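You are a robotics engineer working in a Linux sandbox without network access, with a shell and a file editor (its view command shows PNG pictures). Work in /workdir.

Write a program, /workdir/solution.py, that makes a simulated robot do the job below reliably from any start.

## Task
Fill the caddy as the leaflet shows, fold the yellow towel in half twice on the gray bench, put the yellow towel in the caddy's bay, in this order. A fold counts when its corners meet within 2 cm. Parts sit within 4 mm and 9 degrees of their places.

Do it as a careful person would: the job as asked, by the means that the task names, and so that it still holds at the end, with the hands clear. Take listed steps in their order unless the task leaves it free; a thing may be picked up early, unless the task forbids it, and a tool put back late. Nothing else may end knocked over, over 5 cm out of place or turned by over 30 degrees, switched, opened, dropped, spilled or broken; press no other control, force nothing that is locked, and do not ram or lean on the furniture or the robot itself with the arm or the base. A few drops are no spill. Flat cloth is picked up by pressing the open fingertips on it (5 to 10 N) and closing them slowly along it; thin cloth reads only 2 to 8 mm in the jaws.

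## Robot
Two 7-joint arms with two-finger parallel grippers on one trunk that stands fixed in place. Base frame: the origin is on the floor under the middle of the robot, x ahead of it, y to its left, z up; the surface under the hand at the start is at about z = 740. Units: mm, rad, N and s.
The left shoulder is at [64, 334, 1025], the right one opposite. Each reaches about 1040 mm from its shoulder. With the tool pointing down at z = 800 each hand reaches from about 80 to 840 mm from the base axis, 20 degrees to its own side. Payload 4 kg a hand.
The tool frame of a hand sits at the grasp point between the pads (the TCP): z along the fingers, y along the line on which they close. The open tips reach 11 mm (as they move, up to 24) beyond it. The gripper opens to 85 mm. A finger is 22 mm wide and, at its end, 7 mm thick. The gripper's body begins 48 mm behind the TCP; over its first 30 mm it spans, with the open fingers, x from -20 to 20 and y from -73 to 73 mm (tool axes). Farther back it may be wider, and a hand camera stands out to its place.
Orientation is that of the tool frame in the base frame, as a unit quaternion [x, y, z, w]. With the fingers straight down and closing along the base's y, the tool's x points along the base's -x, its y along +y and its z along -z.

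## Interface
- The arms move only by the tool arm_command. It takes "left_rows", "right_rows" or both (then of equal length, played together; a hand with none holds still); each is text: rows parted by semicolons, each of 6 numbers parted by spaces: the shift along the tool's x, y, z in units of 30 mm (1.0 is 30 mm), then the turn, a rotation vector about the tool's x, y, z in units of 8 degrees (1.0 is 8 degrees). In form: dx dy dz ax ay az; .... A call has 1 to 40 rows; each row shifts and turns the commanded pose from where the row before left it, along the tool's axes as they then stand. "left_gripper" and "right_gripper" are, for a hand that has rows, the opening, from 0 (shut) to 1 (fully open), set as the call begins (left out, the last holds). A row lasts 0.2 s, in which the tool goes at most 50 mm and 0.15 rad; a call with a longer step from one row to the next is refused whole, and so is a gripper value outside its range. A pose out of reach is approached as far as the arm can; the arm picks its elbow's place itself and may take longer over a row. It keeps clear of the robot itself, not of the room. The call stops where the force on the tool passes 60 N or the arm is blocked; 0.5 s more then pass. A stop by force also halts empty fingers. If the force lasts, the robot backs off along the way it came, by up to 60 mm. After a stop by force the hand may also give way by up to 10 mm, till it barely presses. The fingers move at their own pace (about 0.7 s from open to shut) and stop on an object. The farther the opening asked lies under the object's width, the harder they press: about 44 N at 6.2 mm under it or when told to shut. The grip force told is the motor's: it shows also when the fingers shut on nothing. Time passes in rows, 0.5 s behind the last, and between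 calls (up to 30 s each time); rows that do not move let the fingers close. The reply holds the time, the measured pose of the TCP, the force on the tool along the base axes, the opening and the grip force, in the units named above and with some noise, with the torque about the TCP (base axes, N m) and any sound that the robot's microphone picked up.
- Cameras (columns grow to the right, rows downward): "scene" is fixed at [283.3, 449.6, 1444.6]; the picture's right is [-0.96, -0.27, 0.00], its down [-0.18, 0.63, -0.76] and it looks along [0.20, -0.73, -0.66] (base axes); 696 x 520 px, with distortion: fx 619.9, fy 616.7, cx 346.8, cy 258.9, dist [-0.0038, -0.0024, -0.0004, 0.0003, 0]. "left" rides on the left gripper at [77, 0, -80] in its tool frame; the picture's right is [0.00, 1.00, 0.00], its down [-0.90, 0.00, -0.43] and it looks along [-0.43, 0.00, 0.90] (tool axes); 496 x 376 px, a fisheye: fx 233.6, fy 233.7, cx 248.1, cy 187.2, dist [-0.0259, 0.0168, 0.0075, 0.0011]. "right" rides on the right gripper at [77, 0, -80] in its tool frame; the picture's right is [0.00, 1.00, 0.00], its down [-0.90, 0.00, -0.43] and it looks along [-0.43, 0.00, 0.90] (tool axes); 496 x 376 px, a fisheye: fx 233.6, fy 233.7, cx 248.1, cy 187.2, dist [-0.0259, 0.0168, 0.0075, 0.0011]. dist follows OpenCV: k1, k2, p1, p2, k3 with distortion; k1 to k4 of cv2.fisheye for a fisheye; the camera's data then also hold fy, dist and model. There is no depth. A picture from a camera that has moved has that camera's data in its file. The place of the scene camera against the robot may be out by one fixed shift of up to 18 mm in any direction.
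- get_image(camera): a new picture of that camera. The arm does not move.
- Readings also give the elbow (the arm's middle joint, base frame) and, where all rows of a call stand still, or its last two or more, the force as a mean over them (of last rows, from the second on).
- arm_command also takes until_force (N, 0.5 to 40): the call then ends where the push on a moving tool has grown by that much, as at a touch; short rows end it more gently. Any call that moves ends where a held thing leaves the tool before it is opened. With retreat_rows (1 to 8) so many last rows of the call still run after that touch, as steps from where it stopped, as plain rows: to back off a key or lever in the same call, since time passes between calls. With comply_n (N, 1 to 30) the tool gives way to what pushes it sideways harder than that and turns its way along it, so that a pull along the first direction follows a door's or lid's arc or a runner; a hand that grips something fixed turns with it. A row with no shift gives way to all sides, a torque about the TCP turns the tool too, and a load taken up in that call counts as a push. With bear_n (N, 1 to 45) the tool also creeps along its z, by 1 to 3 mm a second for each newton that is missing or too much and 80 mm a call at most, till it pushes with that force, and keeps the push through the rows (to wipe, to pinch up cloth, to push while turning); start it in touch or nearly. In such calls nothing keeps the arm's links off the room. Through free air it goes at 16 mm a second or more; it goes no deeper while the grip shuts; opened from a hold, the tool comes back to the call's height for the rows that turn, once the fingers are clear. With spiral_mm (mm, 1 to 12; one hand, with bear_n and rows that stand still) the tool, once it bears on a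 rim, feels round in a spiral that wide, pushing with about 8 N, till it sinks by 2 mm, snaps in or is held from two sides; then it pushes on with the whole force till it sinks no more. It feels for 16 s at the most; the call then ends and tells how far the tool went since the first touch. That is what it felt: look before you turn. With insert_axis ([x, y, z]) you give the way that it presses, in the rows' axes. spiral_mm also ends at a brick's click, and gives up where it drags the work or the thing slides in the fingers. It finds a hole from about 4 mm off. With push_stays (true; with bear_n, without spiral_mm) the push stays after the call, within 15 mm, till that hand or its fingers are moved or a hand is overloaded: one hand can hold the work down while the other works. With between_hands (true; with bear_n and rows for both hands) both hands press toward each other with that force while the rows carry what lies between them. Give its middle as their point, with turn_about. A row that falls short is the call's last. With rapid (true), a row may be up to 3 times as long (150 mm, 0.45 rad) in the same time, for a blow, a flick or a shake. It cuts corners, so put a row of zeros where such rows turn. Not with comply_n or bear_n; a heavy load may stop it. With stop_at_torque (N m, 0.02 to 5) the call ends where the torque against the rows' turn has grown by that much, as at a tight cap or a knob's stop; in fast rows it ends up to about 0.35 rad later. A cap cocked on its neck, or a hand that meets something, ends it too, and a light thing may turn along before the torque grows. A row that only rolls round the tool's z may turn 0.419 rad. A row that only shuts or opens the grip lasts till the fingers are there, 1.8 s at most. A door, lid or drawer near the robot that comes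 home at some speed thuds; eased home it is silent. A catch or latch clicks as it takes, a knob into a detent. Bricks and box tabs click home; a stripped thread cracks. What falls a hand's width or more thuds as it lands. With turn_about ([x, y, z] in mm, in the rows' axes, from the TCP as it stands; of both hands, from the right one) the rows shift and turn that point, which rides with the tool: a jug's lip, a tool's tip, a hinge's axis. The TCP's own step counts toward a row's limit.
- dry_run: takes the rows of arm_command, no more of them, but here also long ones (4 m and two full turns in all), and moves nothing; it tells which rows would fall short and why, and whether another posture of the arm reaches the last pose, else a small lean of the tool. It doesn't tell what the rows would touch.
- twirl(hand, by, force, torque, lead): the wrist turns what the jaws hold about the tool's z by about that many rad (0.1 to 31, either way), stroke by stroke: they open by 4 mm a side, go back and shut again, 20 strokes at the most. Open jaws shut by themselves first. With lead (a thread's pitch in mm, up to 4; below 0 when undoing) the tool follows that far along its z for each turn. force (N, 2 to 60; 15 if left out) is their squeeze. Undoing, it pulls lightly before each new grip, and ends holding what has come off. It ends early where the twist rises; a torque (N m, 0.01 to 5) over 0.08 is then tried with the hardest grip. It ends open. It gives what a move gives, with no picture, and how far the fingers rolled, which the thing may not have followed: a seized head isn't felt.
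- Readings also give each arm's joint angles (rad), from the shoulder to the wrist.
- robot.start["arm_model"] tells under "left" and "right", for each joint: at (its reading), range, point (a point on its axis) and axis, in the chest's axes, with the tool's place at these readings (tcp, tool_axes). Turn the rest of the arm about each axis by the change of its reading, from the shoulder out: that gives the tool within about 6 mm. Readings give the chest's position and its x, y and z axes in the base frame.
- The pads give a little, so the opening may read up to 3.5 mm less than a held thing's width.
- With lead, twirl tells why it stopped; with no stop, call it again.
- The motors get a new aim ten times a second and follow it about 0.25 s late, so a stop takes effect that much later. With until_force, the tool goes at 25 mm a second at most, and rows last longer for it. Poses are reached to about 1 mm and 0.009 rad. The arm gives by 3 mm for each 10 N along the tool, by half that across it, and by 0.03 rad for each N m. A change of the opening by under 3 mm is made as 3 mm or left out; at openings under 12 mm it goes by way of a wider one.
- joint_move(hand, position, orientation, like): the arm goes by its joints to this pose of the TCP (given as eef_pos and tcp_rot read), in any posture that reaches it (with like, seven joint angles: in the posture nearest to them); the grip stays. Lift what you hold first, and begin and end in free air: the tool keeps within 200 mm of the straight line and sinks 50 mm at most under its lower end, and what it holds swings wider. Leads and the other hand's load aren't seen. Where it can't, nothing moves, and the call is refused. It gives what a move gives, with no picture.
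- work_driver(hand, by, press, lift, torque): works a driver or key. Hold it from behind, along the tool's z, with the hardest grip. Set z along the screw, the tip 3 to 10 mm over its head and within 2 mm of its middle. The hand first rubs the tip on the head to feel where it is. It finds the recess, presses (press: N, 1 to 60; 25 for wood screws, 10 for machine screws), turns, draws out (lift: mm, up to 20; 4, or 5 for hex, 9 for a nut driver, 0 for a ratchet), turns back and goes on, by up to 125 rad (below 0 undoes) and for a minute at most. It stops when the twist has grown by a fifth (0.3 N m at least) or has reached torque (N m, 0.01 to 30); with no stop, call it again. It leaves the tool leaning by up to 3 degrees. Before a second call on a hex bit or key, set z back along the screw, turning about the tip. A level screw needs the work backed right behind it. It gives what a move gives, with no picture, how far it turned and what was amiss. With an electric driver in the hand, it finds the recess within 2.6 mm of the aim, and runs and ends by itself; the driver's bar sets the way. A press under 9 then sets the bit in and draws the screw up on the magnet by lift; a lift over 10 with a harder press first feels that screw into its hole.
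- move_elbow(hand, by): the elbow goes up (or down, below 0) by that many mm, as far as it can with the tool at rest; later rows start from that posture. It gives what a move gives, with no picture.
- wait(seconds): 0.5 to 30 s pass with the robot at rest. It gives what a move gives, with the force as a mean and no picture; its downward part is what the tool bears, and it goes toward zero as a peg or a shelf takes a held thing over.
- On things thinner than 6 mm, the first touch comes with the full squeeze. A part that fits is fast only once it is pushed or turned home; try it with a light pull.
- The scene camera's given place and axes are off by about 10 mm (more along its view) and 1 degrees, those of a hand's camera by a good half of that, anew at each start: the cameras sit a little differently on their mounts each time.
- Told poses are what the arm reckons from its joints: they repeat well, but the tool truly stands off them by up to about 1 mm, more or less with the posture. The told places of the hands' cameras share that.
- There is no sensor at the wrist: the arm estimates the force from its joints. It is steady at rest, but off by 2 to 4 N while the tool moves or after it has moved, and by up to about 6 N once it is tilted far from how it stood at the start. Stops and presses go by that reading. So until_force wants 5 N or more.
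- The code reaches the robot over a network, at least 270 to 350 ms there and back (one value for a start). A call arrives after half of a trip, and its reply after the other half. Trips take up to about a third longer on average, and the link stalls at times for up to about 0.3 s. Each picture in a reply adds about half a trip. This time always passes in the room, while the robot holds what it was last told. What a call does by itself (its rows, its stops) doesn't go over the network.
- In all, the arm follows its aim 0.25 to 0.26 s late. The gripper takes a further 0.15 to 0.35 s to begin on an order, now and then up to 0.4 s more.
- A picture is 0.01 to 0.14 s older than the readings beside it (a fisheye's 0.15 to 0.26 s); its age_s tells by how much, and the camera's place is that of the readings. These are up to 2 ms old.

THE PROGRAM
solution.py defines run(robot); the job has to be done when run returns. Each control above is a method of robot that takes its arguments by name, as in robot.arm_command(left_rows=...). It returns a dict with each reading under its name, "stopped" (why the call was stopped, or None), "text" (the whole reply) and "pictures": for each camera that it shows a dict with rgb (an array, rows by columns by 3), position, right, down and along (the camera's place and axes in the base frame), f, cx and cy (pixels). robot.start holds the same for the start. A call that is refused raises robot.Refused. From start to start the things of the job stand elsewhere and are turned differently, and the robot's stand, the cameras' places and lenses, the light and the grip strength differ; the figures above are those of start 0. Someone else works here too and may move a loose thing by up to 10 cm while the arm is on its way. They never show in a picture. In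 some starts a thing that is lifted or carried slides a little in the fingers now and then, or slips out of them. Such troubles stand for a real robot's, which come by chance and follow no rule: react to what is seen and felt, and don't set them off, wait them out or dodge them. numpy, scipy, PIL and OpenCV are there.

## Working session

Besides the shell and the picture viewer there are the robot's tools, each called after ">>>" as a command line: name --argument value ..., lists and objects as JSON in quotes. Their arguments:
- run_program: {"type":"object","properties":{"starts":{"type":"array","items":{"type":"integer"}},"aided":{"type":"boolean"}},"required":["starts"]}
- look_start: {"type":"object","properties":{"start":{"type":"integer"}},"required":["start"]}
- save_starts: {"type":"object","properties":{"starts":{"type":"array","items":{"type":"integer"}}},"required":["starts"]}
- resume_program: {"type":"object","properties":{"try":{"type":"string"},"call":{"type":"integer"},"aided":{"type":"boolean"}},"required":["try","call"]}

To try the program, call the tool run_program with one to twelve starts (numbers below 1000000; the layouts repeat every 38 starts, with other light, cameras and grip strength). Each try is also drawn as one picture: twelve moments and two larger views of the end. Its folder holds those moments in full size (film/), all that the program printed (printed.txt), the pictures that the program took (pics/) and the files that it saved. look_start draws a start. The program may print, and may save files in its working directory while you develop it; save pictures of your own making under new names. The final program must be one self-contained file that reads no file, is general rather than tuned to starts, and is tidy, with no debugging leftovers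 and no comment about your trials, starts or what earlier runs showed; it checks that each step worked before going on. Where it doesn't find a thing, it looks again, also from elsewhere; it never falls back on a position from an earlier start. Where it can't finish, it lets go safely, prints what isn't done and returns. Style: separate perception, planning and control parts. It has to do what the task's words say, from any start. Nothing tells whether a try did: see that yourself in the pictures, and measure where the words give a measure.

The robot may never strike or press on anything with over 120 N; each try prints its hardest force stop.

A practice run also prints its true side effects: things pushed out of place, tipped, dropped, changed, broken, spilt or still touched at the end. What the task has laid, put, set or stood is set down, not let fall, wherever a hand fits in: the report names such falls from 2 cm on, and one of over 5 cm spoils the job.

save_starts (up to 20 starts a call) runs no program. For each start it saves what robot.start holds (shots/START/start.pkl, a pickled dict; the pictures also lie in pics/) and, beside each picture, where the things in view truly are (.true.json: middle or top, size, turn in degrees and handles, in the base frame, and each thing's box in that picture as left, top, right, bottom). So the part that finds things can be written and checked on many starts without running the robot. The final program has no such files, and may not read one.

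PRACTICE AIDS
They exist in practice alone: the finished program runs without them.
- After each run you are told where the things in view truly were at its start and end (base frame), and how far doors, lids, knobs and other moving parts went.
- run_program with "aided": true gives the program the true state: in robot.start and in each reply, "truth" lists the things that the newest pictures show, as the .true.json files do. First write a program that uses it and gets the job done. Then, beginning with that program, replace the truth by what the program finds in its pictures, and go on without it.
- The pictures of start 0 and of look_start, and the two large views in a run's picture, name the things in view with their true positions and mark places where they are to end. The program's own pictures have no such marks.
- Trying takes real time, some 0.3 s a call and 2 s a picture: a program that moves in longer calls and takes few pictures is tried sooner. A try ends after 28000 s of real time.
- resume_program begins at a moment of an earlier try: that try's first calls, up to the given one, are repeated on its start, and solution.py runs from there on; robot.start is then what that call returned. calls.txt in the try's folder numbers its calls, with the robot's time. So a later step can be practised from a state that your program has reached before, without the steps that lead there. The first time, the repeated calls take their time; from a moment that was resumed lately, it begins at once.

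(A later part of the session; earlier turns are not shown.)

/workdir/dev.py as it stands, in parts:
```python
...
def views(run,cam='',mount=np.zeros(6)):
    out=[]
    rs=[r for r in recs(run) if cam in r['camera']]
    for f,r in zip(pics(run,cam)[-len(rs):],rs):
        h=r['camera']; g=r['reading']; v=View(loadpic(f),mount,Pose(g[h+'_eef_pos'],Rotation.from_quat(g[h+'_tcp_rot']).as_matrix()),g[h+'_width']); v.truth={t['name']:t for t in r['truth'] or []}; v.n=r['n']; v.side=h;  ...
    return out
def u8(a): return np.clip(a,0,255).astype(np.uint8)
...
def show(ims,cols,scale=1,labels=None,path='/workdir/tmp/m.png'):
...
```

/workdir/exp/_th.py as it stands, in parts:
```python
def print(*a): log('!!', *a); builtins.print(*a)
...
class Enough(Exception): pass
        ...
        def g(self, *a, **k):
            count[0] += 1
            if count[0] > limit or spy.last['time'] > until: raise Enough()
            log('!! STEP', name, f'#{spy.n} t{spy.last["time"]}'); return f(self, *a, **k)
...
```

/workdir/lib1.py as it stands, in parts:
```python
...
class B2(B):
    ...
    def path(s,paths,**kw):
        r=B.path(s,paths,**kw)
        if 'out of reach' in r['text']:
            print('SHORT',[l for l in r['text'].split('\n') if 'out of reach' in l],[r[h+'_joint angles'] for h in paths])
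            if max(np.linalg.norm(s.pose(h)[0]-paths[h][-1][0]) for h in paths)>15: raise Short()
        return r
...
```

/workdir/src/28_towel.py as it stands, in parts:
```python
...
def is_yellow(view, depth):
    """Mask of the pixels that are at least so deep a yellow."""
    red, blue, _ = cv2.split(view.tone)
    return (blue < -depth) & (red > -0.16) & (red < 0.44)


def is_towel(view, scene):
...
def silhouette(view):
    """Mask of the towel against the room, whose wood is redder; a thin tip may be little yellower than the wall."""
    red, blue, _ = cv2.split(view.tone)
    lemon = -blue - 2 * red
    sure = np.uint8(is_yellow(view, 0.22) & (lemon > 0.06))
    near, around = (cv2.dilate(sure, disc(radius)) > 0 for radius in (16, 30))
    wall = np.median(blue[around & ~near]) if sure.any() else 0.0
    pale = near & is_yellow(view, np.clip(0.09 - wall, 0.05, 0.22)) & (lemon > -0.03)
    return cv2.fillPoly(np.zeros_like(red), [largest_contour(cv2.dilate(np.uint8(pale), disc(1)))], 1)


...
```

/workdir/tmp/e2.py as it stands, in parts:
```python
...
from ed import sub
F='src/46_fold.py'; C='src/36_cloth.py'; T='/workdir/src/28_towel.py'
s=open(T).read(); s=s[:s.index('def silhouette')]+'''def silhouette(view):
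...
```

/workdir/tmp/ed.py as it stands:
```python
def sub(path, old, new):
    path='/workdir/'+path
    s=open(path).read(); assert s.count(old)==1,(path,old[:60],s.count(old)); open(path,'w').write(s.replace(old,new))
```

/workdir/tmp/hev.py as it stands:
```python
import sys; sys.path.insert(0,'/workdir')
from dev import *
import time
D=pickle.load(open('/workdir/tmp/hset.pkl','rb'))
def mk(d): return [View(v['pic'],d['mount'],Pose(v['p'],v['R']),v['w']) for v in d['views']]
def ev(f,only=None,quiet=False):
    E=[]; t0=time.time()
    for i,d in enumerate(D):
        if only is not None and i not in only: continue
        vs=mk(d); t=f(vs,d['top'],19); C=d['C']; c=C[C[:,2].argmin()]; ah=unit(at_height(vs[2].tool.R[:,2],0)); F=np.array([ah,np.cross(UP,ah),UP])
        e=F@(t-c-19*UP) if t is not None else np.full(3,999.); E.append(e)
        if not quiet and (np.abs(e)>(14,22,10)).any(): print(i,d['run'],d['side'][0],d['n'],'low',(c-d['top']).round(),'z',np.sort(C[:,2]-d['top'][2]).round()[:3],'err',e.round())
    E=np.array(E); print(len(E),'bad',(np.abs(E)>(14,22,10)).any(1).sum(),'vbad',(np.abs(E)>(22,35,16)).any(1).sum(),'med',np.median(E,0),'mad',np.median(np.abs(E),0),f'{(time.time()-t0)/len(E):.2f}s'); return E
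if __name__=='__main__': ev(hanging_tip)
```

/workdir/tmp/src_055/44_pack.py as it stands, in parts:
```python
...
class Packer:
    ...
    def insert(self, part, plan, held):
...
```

View /workdir/tmp/m.png

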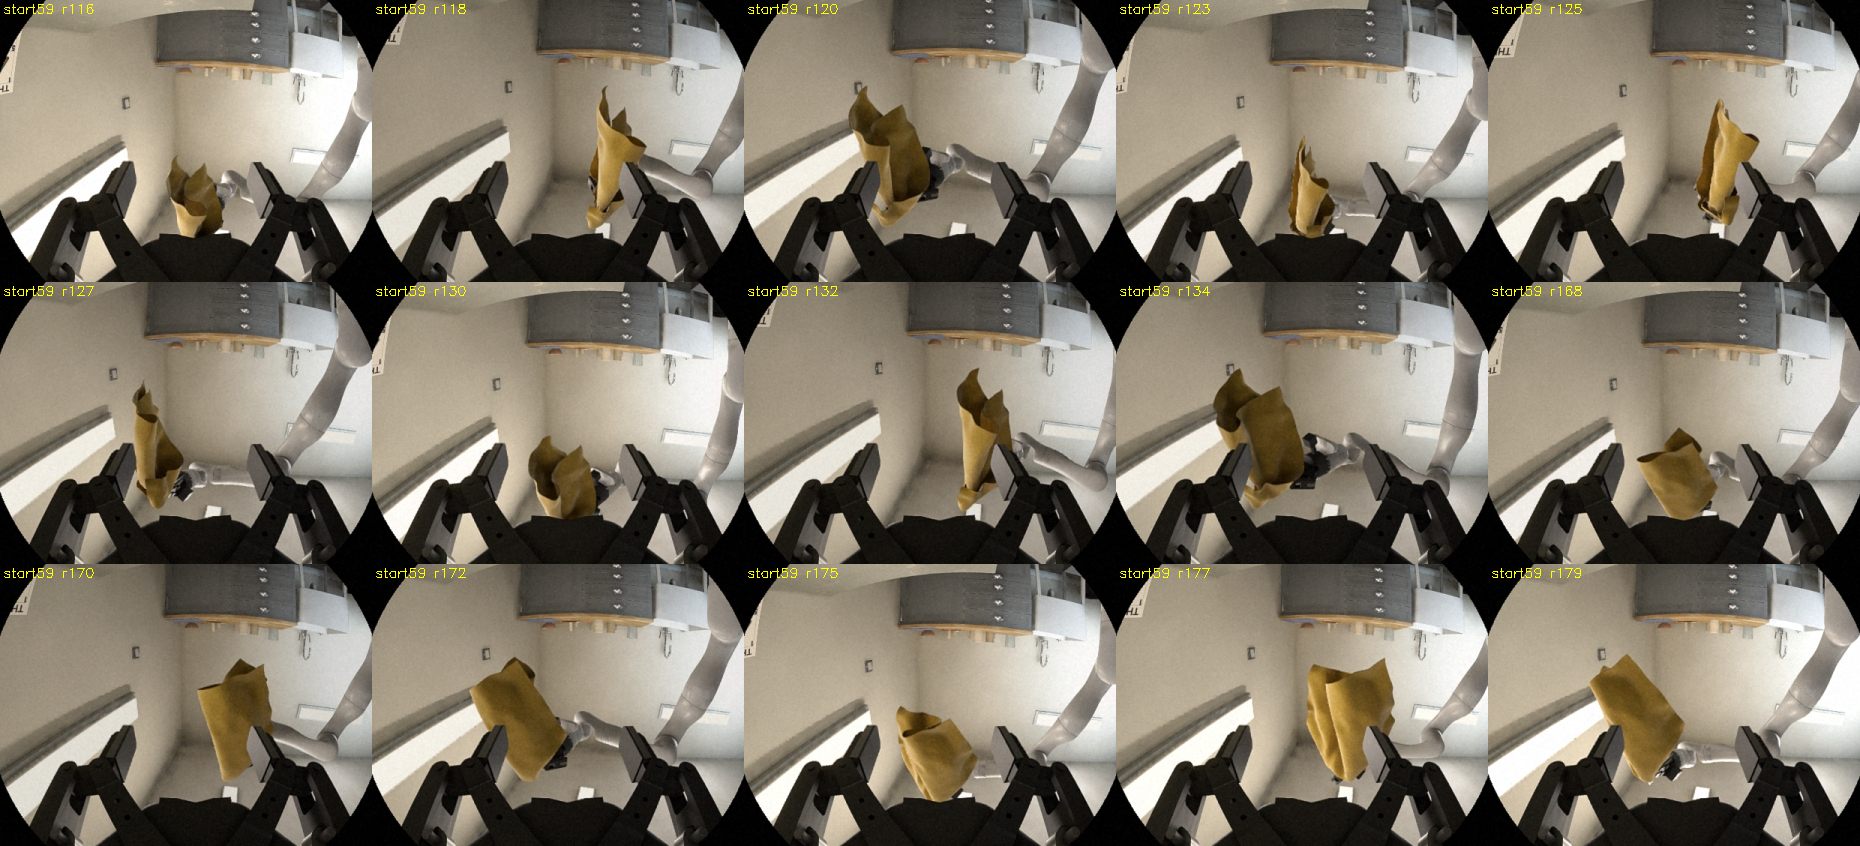

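```bash
cd /workdir; cat > tmp/sil.py <<'EOF'
import sys; sys.path.insert(0,'/workdir')
from dev import *
V=[v for v in views('057_start59') if v.n in (116,118,120,123,125,127,168,170,172,45)]
ims=[]
for v in V:
    m=silhouette(v); im=u8(v.rgb).copy(); cs=cv2.findContours(np.uint8(m),cv2.RETR_EXTERNAL,cv2.CHAIN_APPROX_NONE)[0]; cv2.drawContours(im,cs,-1,(255,0,0),1); ims.append(im)
    red,blue,l=cv2.split(v.tone); r,g,b=cv2.split(v.rgb); y=(blue<-0.4)&(v.clear>0)
    print(v.n,y.sum(),'red',np.percentile(red[y],[5,50,95]).round(2).tolist(),'blue',np.percentile(blue[y],[5,50,95]).round(2).tolist(),'lemon',np.percentile((-blue-2*red)[y],[5,50,95]).round(2).tolist(), 'g',np.percentile(g[y],[5,50,95]))
show(ims,5,0.75,[str(v.n) for v in V])
EOF
python3 tmp/sil.py; sed -n 1,110p src/20_view.py
```

```text
45 9463 red [0.14, 0.17, 0.21] blue [-0.82, -0.64, -0.46] lemon [0.17, 0.29, 0.44] g [ 72. 110. 139.]
116 2932 red [0.13, 0.18, 0.29] blue [-0.9, -0.65, -0.42] lemon [0.12, 0.25, 0.45] g [33. 66. 87.]
118 2605 red [0.14, 0.17, 0.34] blue [-1.2, -0.64, -0.43] lemon [0.11, 0.29, 0.54] g [ 38.  97. 145.]
120 8009 red [0.14, 0.19, 0.3] blue [-1.01, -0.74, -0.45] lemon [0.13, 0.34, 0.54] g [26. 57. 95.]
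123 2510 red [0.13, 0.2, 0.36] blue [-1.28, -0.65, -0.42] lemon [0.09, 0.27, 0.59] g [ 22.  74. 147.]
125 3429 red [0.13, 0.2, 0.35] blue [-1.31, -0.75, -0.43] lemon [0.11, 0.35, 0.66] g [ 36.  83. 158.]
127 4317 red [0.13, 0.18, 0.34] blue [-1.13, -0.65, -0.44] lemon [0.13, 0.29, 0.57] g [ 20.  67. 113.]
168 5952 red [0.14, 0.18, 0.26] blue [-1.07, -0.61, -0.43] lemon [0.13, 0.25, 0.57] g [ 35.  77. 126.]
170 6666 red [0.14, 0.18, 0.22] blue [-0.88, -0.69, -0.47] lemon [0.17, 0.33, 0.46] g [ 46.  76. 124.]
172 9488 red [0.15, 0.19, 0.22] blue [-0.9, -0.73, -0.51] lemon [0.2, 0.35, 0.5] g [ 56.  73. 108.]
# ============================================================================
# Perception: pictures
# ============================================================================

# Mean and spread of log(red / green), log(blue / green) and log(brightness), against the bench's.
COLOURS = {
    "bench": ((0.0, 0.0, -0.06), (0.03, 0.035, 0.17)),
    "wood": ((0.18, -0.28, 0.0), (0.05, 0.06, 0.28)),
    "shaded wood": ((0.28, -0.45, -0.7), (0.08, 0.08, 0.3)),
    "green": ((-0.36, -0.19, -0.35), (0.09, 0.07, 0.4)),
    "yellow": ((0.16, -0.68, -0.15), (0.08, 0.17, 0.35)),
    "red": ((0.93, -0.16, -0.55), (0.17, 0.08, 0.32)),
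    "orange": ((0.54, -0.33, -0.37), (0.09, 0.07, 0.27)),
    "blue": ((-0.3, 0.42, -0.33), (0.13, 0.1, 0.33)),
    "bamboo": ((0.17, -0.35, -0.15), (0.065, 0.07, 0.35)),
    "brown": ((0.26, -0.17, -0.8), (0.065, 0.09, 0.33)),
    "black": ((0.07, -0.04, -0.95), (0.055, 0.075, 0.36)),
    "white": ((0.02, -0.01, 0.15), (0.04, 0.045, 0.2)),
}
BACKDROP = ("bench", "wood", "green", "yellow")
WOODS = ("wood", "shaded wood")
DARKS = ("black", "brown", "shaded wood")  # these tint one another
DISTINCT = ("bench", "green", "yellow", "red", "orange", "blue", "brown", "black")


class View:
    """A picture of a hand's fisheye camera, with the camera's place corrected by `mount`."""

    def __init__(self, picture, mount, tool, opening):
        self.rgb = np.asarray(picture["rgb"], np.float32)
        self.focal = vec(picture["f"], picture["fy"])
        self.centre = vec(picture["cx"], picture["cy"])
        self.dist = np.array(picture["dist"], float)
        axes = np.array([picture["right"], picture["down"], picture["along"]], float).T
        self.told = Pose(picture["position"], Rotation.from_matrix(axes).as_matrix())
        self.tool, self.opening = tool, opening
        self._fits, self._tone, self._slopes = {}, None, None
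        self.set_mount(mount)

    def set_mount(self, mount):
        self.camera = self.told @ Pose(mount[:3], rot_vector(np.radians(mount[3:])))
        self._margin = 3 if mount.any() else 41
        self._clear = self._ground = None

    def _stretch(self, angle):
        square, k = angle * angle, self.dist
        return 1 + square * (k[0] + square * (k[1] + square * (k[2] + square * k[3])))

    def project(self, points):
        local = self.camera.local(points)
        off_axis = np.hypot(local[..., 0], local[..., 1]) + 1e-9
        angle = np.minimum(np.arctan2(off_axis, local[..., 2]), 1.5)
        return local[..., :2] * (angle * self._stretch(angle) / off_axis)[..., None] * self.focal + self.centre

    def rays(self, pixels):
        flat = (np.asarray(pixels, float) - self.centre) / self.focal
        radius = angle = np.linalg.norm(flat, axis=-1, keepdims=True) + 1e-9
        for _ in range(6):
            angle = radius / self._stretch(angle)
        return np.concatenate([flat * np.sin(angle) / radius, np.cos(angle)], axis=-1) @ self.camera.R.T

    def on_level(self, pixels, z):
        rays = self.rays(pixels)
        return self.camera.p + rays * (z - self.camera.p[2]) / np.minimum(rays[..., 2:], -0.05)

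    def cover(self, shapes, grow=1):
        """Mask of the picture that convex shapes (each a set of points) take up."""
        mask = np.zeros(self.rgb.shape[:2], np.uint8)
        for points in shapes:
            if len(points) == 8 and np.ptp(points, axis=0).max() > 100:
                points = np.linspace(points[:, None], points[None], 7).reshape(-1, 3)
            fill_hull(mask, self.project(points), 1)
        return cv2.dilate(mask, np.ones((grow, grow), np.uint8)) > 0

    @property
    def clear(self):
        """1 where the picture shows the room, 0 on the hand and outside the lens."""
        if self._clear is None:
            rows, columns = np.indices(self.rgb.shape[:2])
            lens = np.hypot(columns - self.centre[0], rows - self.centre[1]) < 1.04 * self.focal[0]
            hand = self.cover([self.tool.apply(box_corners(*box)) for box in hand_boxes(self.opening)[:9]],
                              self._margin)
            self._clear = (lens & ~hand).astype(np.float32)
        return self._clear

    @property
    def ground(self):
        """For each pixel, where its ray meets the bench's level."""
        if self._ground is None:
            self._ground = self.on_level(np.dstack(np.indices(self.rgb.shape[:2])[::-1]), BENCH_Z)
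        return self._ground

    @property
    def tone(self):
        """The picture in the terms of COLOURS."""
        if self._tone is None:
            red, green, blue = cv2.split(cv2.GaussianBlur(self.rgb, (0, 0), 0.7) + 6)
            light = (red + green + blue) / 3
            tone = np.log(cv2.merge([red / green, blue / green, light]))
            gray = (self.clear > 0) & (light > 80) & (np.maximum(red, green) < 255)
            usual = vec(0.07, -0.13, np.log(170))
            for spread in (0.2, 0.08, 0.05):
                gray &= np.abs(tone[..., :2] - usual[:2]).max(axis=-1) < spread
                if gray.sum() > 200:
                    usual = np.median(tone[gray], axis=0)
            self._tone = tone - usual.astype(np.float32)
        return self._tone

    @property
    def slopes(self):
```

View /workdir/tmp/m.png

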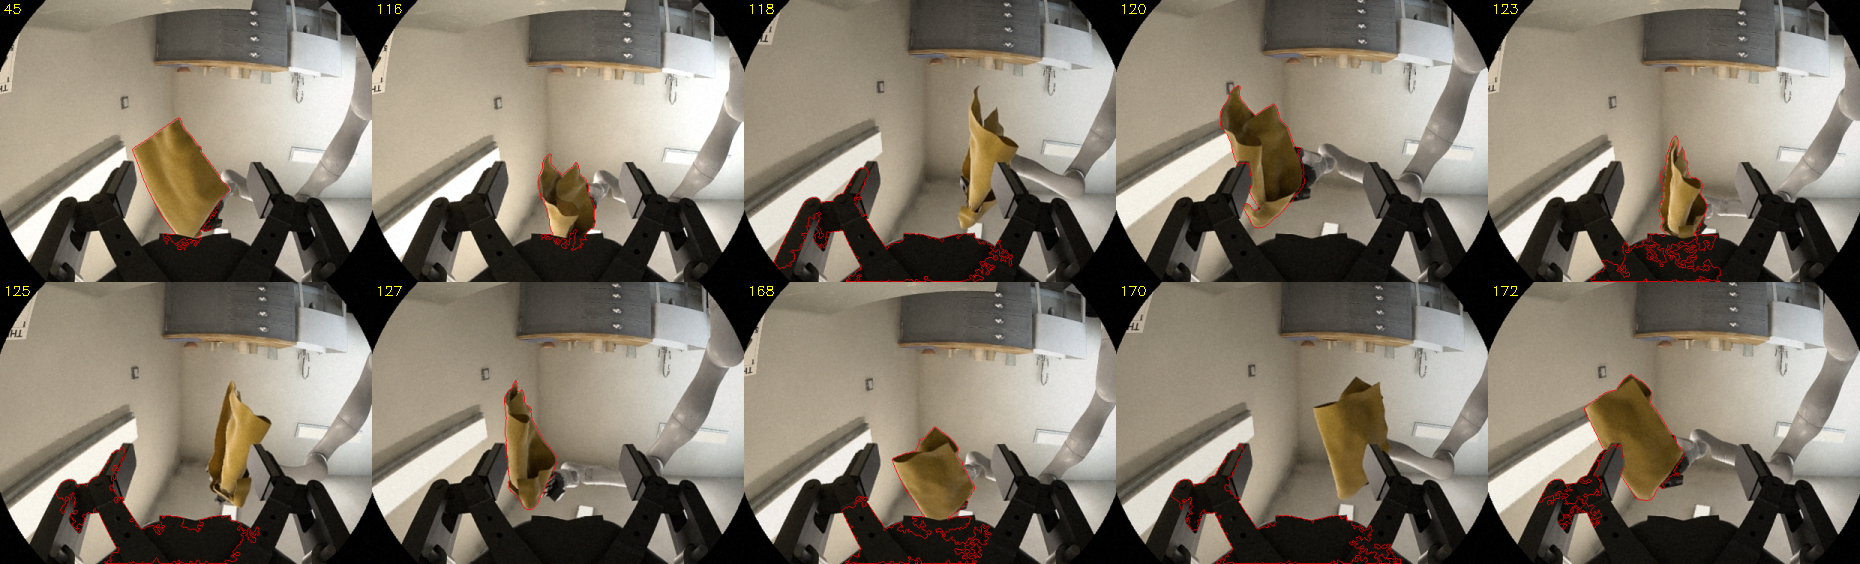

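```bash
cd /workdir; python3 tmp/hset.py; python3 tmp/hev.py | tail -22; cat > tmp/e1.py <<'EOF'
import sys; sys.path.insert(0,'/workdir/tmp')
from ed import sub
sub('src/28_towel.py','''    red, blue, _ = cv2.split(view.tone)
    lemon = -blue - 2 * red
    sure = np.uint8(is_yellow(view, 0.22) & (lemon > 0.06))
''','''    red, blue, _ = cv2.split(view.tone)
    lemon, lit = -blue - 2 * red, cv2.GaussianBlur(view.rgb[..., 0], (0, 0), 0.7)
    sure = np.uint8(is_yellow(view, 0.22) & (lemon > 0.06) & (lit > 55))
''')
sub('src/28_towel.py',"& (lemon > -0.03)\n","& (lemon > -0.03) & (lit > 32)\n")
EOF
python3 tmp/e1.py; cat dev.py | head -20; python3 tmp/hev.py | tail -22
```

```text
192
142 056_start41 r 172 low [  24. -101. -288.] z [-288. -229. -216.] err [ 33.  10. -25.]
147 056_start48 r 83 low [  -2.  -46. -356.] z [-356. -224. -214.] err [-12.   6.  11.]
148 056_start48 l 108 low [  32.  -26. -308.] z [-308. -228. -133.] err [17.  2. -2.]
149 056_start48 r 120 low [ -61.    2. -363.] z [-363. -250. -195.] err [ 78.  19. -12.]
150 056_start48 r 130 low [ -45.   28. -365.] z [-365. -250. -195.] err [33. 16. -4.]
151 056_start48 r 140 low [ -60.  -10. -361.] z [-361. -250. -197.] err [26.  3. -1.]
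152 056_start48 l 180 low [  52.   48. -270.] z [-270. -260.  -60.] err [  4. -99.  10.]
155 056_start51 l 51 low [ -10.   75. -287.] z [-287. -280. -100.] err [ 37. -15.   8.]
158 056_start51 r 169 low [  38.   17. -237.] z [-237. -192.  -19.] err [-61.  18. -18.]
160 056_start51 r 193 low [ -28.  -54. -359.] z [-359. -249. -224.] err [ 29. -11.   2.]
161 056_start51 r 203 low [   3.  -53. -372.] z [-372. -263. -224.] err [121. -10.   0.]
162 056_start51 r 213 low [  -9.  -47. -364.] z [-364. -251. -226.] err [69. 14.  4.]
167 056_start59 r 161 low [   6.   51. -194.] z [-194. -171.  -15.] err [999. 999. 999.]
168 056_start59 l 173 low [  21.   59. -221.] z [-221. -220.  -55.] err [-60. -28. -39.]
169 056_start59 r 185 low [ -18.  -38. -338.] z [-338. -231. -209.] err [15.  1.  2.]
172 057_start41 l 176 low [  65.   10. -336.] z [-336. -230. -220.] err [ 10. -14.  11.]
182 057_start51 r 169 low [  10.  -51. -318.] z [-318. -227. -188.] err [-16.   9.  18.]
185 057_start59 r 120 low [   9.  -37. -249.] z [-249. -211.  -39.] err [999. 999. 999.]
186 057_start59 r 127 low [  14.   44. -255.] z [-255. -236.  -86.] err [-126.   18.   62.]
187 057_start59 r 134 low [   9.  -35. -250.] z [-250. -214.  -45.] err [999. 999. 999.]
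188 057_start59 r 172 low [ -33.  -48. -250.] z [-250. -250. -108.] err [-14.  -6.  77.]
192 bad 64 vbad 42 med [ 0.2 -2.2  0.8] mad [8.2 5.6 3.6] 0.21s
import glob,pickle,json,sys,os
_src=''.join(open(f).read() for f in sorted(glob.glob('/workdir/src/[0-8]*.py')))
exec(compile(_src,'src','exec'))
np.set_printoptions(precision=1,suppress=True,linewidth=170)
def loadpic(path):
    d=json.load(open(path[:-4]+'.json')); d['rgb']=cv2.imread(path)[:,:,::-1].copy(); return d
def pics(run,cam=''):
    fs=sorted(glob.glob(f'/workdir/runs/{run}/pics/*{cam}.png'),key=lambda x:int(x.split('/')[-1].split('_')[0]))
    return [f for f in fs if not f.split('/')[-1].startswith('000')]
def views(run,cam='',mount=np.zeros(6)):
    out=[]
    rs=[r for r in recs(run) if cam in r['camera']]
    for f,r in zip(pics(run,cam)[-len(rs):],rs):
        h=r['camera']; g=r['reading']; v=View(loadpic(f),mount,Pose(g[h+'_eef_pos'],Rotation.from_quat(g[h+'_tcp_rot']).as_matrix()),g[h+'_width']); v.truth={t['name']:t for t in r['truth'] or []}; v.n=r['n']; v.side=h; out.append(v)
    return out
def u8(a): return np.clip(a,0,255).astype(np.uint8)
def recs(run): return pickle.load(open(f'/workdir/runs/{run}/rec.pkl','rb'))
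def truth0(i):
    T={}
    for c in ('scene','left','right'):
130 054_start42 l 145 low [ -46.   26. -138.] z [-138.  -75.  -51.] err [-72.  79. -83.]
136 054_start54 l 33 low [   2.   94. -230.] z [-230. -155. -153.] err [-25. -14. -24.]
142 056_start41 r 172 low [  24. -101. -288.] z [-288. -229. -216.] err [ 33.  10. -25.]
147 056_start48 r 83 low [  -2.  -46. -356.] z [-356. -224. -214.] err [-12.   6.  11.]
148 056_start48 l 108 low [  32.  -26. -308.] z [-308. -228. -133.] err [17.  2. -2.]
149 056_start48 r 120 low [ -61.    2. -363.] z [-363. -250. -195.] err [ 78.  19. -12.]
150 056_start48 r 130 low [ -45.   28. -365.] z [-365. -250. -195.] err [33. 16. -4.]
151 056_start48 r 140 low [ -60.  -10. -361.] z [-361. -250. -197.] err [26.  3. -1.]
152 056_start48 l 180 low [  52.   48. -270.] z [-270. -260.  -60.] err [  4. -99.  10.]
155 056_start51 l 51 low [ -10.   75. -287.] z [-287. -280. -100.] err [ 37. -15.   8.]
158 056_start51 r 169 low [  38.   17. -237.] z [-237. -192.  -19.] err [-61.  18. -18.]
160 056_start51 r 193 low [ -28.  -54. -359.] z [-359. -249. -224.] err [ 29. -11.   2.]
161 056_start51 r 203 low [   3.  -53. -372.] z [-372. -263. -224.] err [121. -10.   0.]
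162 056_start51 r 213 low [  -9.  -47. -364.] z [-364. -251. -226.] err [69. 14.  4.]
167 056_start59 r 161 low [   6.   51. -194.] z [-194. -171.  -15.] err [-154.  -24.  -20.]
168 056_start59 l 173 low [  21.   59. -221.] z [-221. -220.  -55.] err [-60. -28. -39.]
169 056_start59 r 185 low [ -18.  -38. -338.] z [-338. -231. -209.] err [15.  1.  2.]
172 057_start41 l 176 low [  65.   10. -336.] z [-336. -230. -220.] err [ 11. -14.  11.]
182 057_start51 r 169 low [  10.  -51. -318.] z [-318. -227. -188.] err [-16.  10.  18.]
186 057_start59 r 127 low [  14.   44. -255.] z [-255. -236.  -86.] err [-17.  -2.   2.]
188 057_start59 r 172 low [ -33.  -48. -250.] z [-250. -250. -108.] err [ 56. -18.   1.]
192 bad 62 vbad 40 med [ 0.1 -2.3  0.5] mad [7.5 5.5 3.5] 0.21s
```

```bash
cd /workdir; grep -n "#16[7-9] \|#17[0-9] \|#18[0-3] " runs/057_start48/log.txt | cut -c1-250; grep -n "bear_n" runs/043_start8/log.txt | tail -2 | cut -c1-250; grep -n "#3[2-9] " runs/043_start8/log.txt | cut -c1-200;  grep -n "bear_n" runs/055_start20/log.txt | tail -6 | cut -c1-250; grep -n "BAY_MIDDLE\|CADDY_HALF =\|INSERT_END =\|FLOOR_Z =" src/1*.py
```

```text
203:#167 img right
204:!!   panel#167 f2 m0.24 [536,90] 1 L [158.4 158.1] W [145.5 145.1] stray [2,2,1,2] blunt [3,3,2,3] C [[-81,71,5],[-77,71,7],[-70,75,1],[-70,69,3]] [12]
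205:!! STEP stow #167 t416.7
206:  #168 arm_c t419.2 r991 r[576.9  91.1 836.9] F[0.2 0.8 0.3] w42.0/0 q[-0.4  0.8  0.3  1.3  0.8] {'right_gripper': 0.49} 
207:  #169 arm_c t420.3 r992 r[577.5  90.4 816.4] F[0.9 0.4 2.5] w42.0/0 q[-0.4  0.8  0.3  1.3  0.7] {'right_gripper': 0.49} 
208:  #170 arm_c t423.1 r996 r[577.   90.3 770.1] F[-1.2 -1.7  1.5] w42.0/0 q[-0.4  0.9  0.4  1.2  0.7] {'until_force': 13} 
209:  #171 arm_c t425.1 r1003 r[578.   91.  765.9] F[ 0.7 -2.6  8.8] w42.3/1 q[-0.4  0.9  0.4  1.2  0.7] {'bear_n': 10} 
210:  #172 arm_c t431.1 r1027 r[579.3  91.8 767.6] F[ 0.8 -0.6  9.8] w6.7/6 q[-0.4  0.9  0.4  1.2  0.7] {'bear_n': 10, 'right_gripper': 0.0} 
211:  #173 arm_c t433.6 r1037 r[579.6  92.  768.7] F[ 0.5 -0.2  2.5] w4.1/1 q[-0.4  0.9  0.4  1.2  0.7] {'right_gripper': 0.05} 
212:  #174 arm_c t435.1 r1045 r[579.2  91.9 767.7] F[ 3.5 -0.8  9.8] w2.0/36 q[-0.4  0.9  0.4  1.2  0.7] {'right_gripper': 0.0} 
213:  #175 arm_c t436.2 r1050 r[576.8  90.3 774.5] F[ 1.1 -0.8 -0.4] w1.7/36 q[-0.4  0.8  0.3  1.2  0.7]  
215:  #176 arm_c t445.0 r1093 r[ 651.8 -218.6  783.8] F[1.5 0.8 0.8] w2.0/37 q[-0.1  1.2  0.1  1.  -0.2]  
216:  #177 arm_c t446.0 r1096 r[ 651.7 -218.5  783.7] F[1.9 0.4 0.6] w2.0/36 q[-0.1  1.2  0.1  1.  -0.2]  
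217:  #178 arm_c t447.5 r1101 r[ 652.3 -219.1  781.2] F[0.5 1.1 1.3] w2.0/36 q[-0.1  1.2  0.1  1.  -0.2] {'until_force': 7} stopped in row 1 (right hand): the force on the tool changed by as much as 
218:  #179 arm_c t448.9 r1106 r[ 651.9 -219.2  776. ] F[1.2 0.3 1.5] w2.0/36 q[-0.1  1.2  0.1  1.  -0.2] {'bear_n': 7} 
219:  #180 arm_c t450.7 r1113 r[ 651.9 -219.2  776.1] F[1.1 0.2 0.8] w42.0/0 q[-0.1  1.2  0.1  1.  -0.2] {'bear_n': 7, 'right_gripper': 0.49} 
220:  #181 arm_c t452.3 r1118 r[ 651.6 -219.1  856.7] F[ 0.3 -1.2 -0.5] w42.0/0 q[-0.1  1.2  0.1  1.1 -0.2]  
221:!!   smoothed#181 [42.0] 86 [[73,169,-57],[75,85,-76],[82,163,-61],[77,162,-57]]
222:  #182 arm_c t454.4 r1120 r[ 538.  -194.7  947.8] F[ 1.4 -0.9  2.3] w42.0/0 q[-0.2  1.7  0.1  0.9 -0.1]  
223:#183 img right
42:  #34 arm_c t555.0 r245 r[593.3  45.  753.1] F[-3.  -0.1 10.1] w85.7/1 q[-0.3  0.9  0.3  1.1  0.8] {'bear_n': 10} 
43:  #35 arm_c t559.8 r271 r[558.9  44.9 767.2] F[ 4.5  0.  12. ] w7.2/16 q[-0.3  1.1  0.3  1.   0.7] {'bear_n': 10, 'right_gripper': 0.0} 
40:  #32 arm_c t550.0 r236 r[593.1  44.1 803.4] F[-0.7  1.3  0.1] w85.1/0 q[-0.3  0.9  0.3  1.2  0.8]  
41:  #33 arm_c t552.9 r239 r[592.8  44.4 758.1] F[-0.8  0.1 -0.3] w84.7/0 q[-0.3  1.   0.3  1.1  0.8] {'until_force': 13} 
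42:  #34 arm_c t555.0 r245 r[593.3  45.  753.1] F[-3.  -0.1 10.1] w85.7/1 q[-0.3  0.9  0.3  1.1  0.8] {'bear_n': 10} 
43:  #35 arm_c t559.8 r271 r[558.9  44.9 767.2] F[ 4.5  0.  12. ] w7.2/16 q[-0.3  1.1  0.3  1.   0.7] {'bear_n': 10, 'right_gripper': 0.0} 
45:  #36 arm_c t568.7 r325 r[ 717.1 -312.4  783.4] F[ 0.1  2.6 -0.8] w6.8/16 q[-0.   0.9  0.   1.2 -0.1]  
46:  #37 arm_c t570.3 r335 r[ 714.9 -347.1  773.4] F[-1.   3.9  4.2] w6.8/16 q[-0.   0.9  0.   1.1 -0.1]  
47:  #38 arm_c t572.6 r345 r[ 714.8 -347.2  773.1] F[-1.3  2.3 -0.5] w85.1/0 q[-0.   0.9  0.   1.1 -0.1] {'right_gripper': 1.0} 
48:  #39 arm_c t574.9 r347 r[ 714.3 -347.   864.7] F[ 1.8  1.1 -2.5] w85.1/0 q[-0.   0.8  0.   1.3 -0.1]  
7:  #6 arm_c t216.9 r21 l[367.4 200.4 763.5] F[0.3 1.3 6.6] w42.8/1 q[ 0.1  2.2 -0.2  0.3 -1.8] r[383.8 -63.  764. ] F[ 1.2 -0.5  2.7] w42.0/0 q[-0.3  1.9  0.3  0.5  0.6] {'bear_n': 7} 
8:  #7 arm_c t222.9 r45 l[366.7 200.5 765.5] F[-0.8  1.   7.4] w2.4/40 q[ 0.1  2.2 -0.2  0.3 -1.8] r[383.4 -62.6 765.8] F[-1.9 -0.8  7.3] w2.8/8 q[-0.3  1.9  0.3  0.5  0.6] {'bear_n': 7, 'left_gripper': 0.0, 'right_gripper': 0.0} 
src/15_models.py:12:CADDY_HALF = (156.0, 106.0)
src/15_models.py:14:RIM_Z, INSERT_Z, FLOOR_Z = BENCH_Z + 30, BENCH_Z + 20.5, BENCH_Z + 6
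src/15_models.py:15:INSERT_END = -40.0
src/15_models.py:16:BAY_MIDDLE = vec(55, 0, 0)
```

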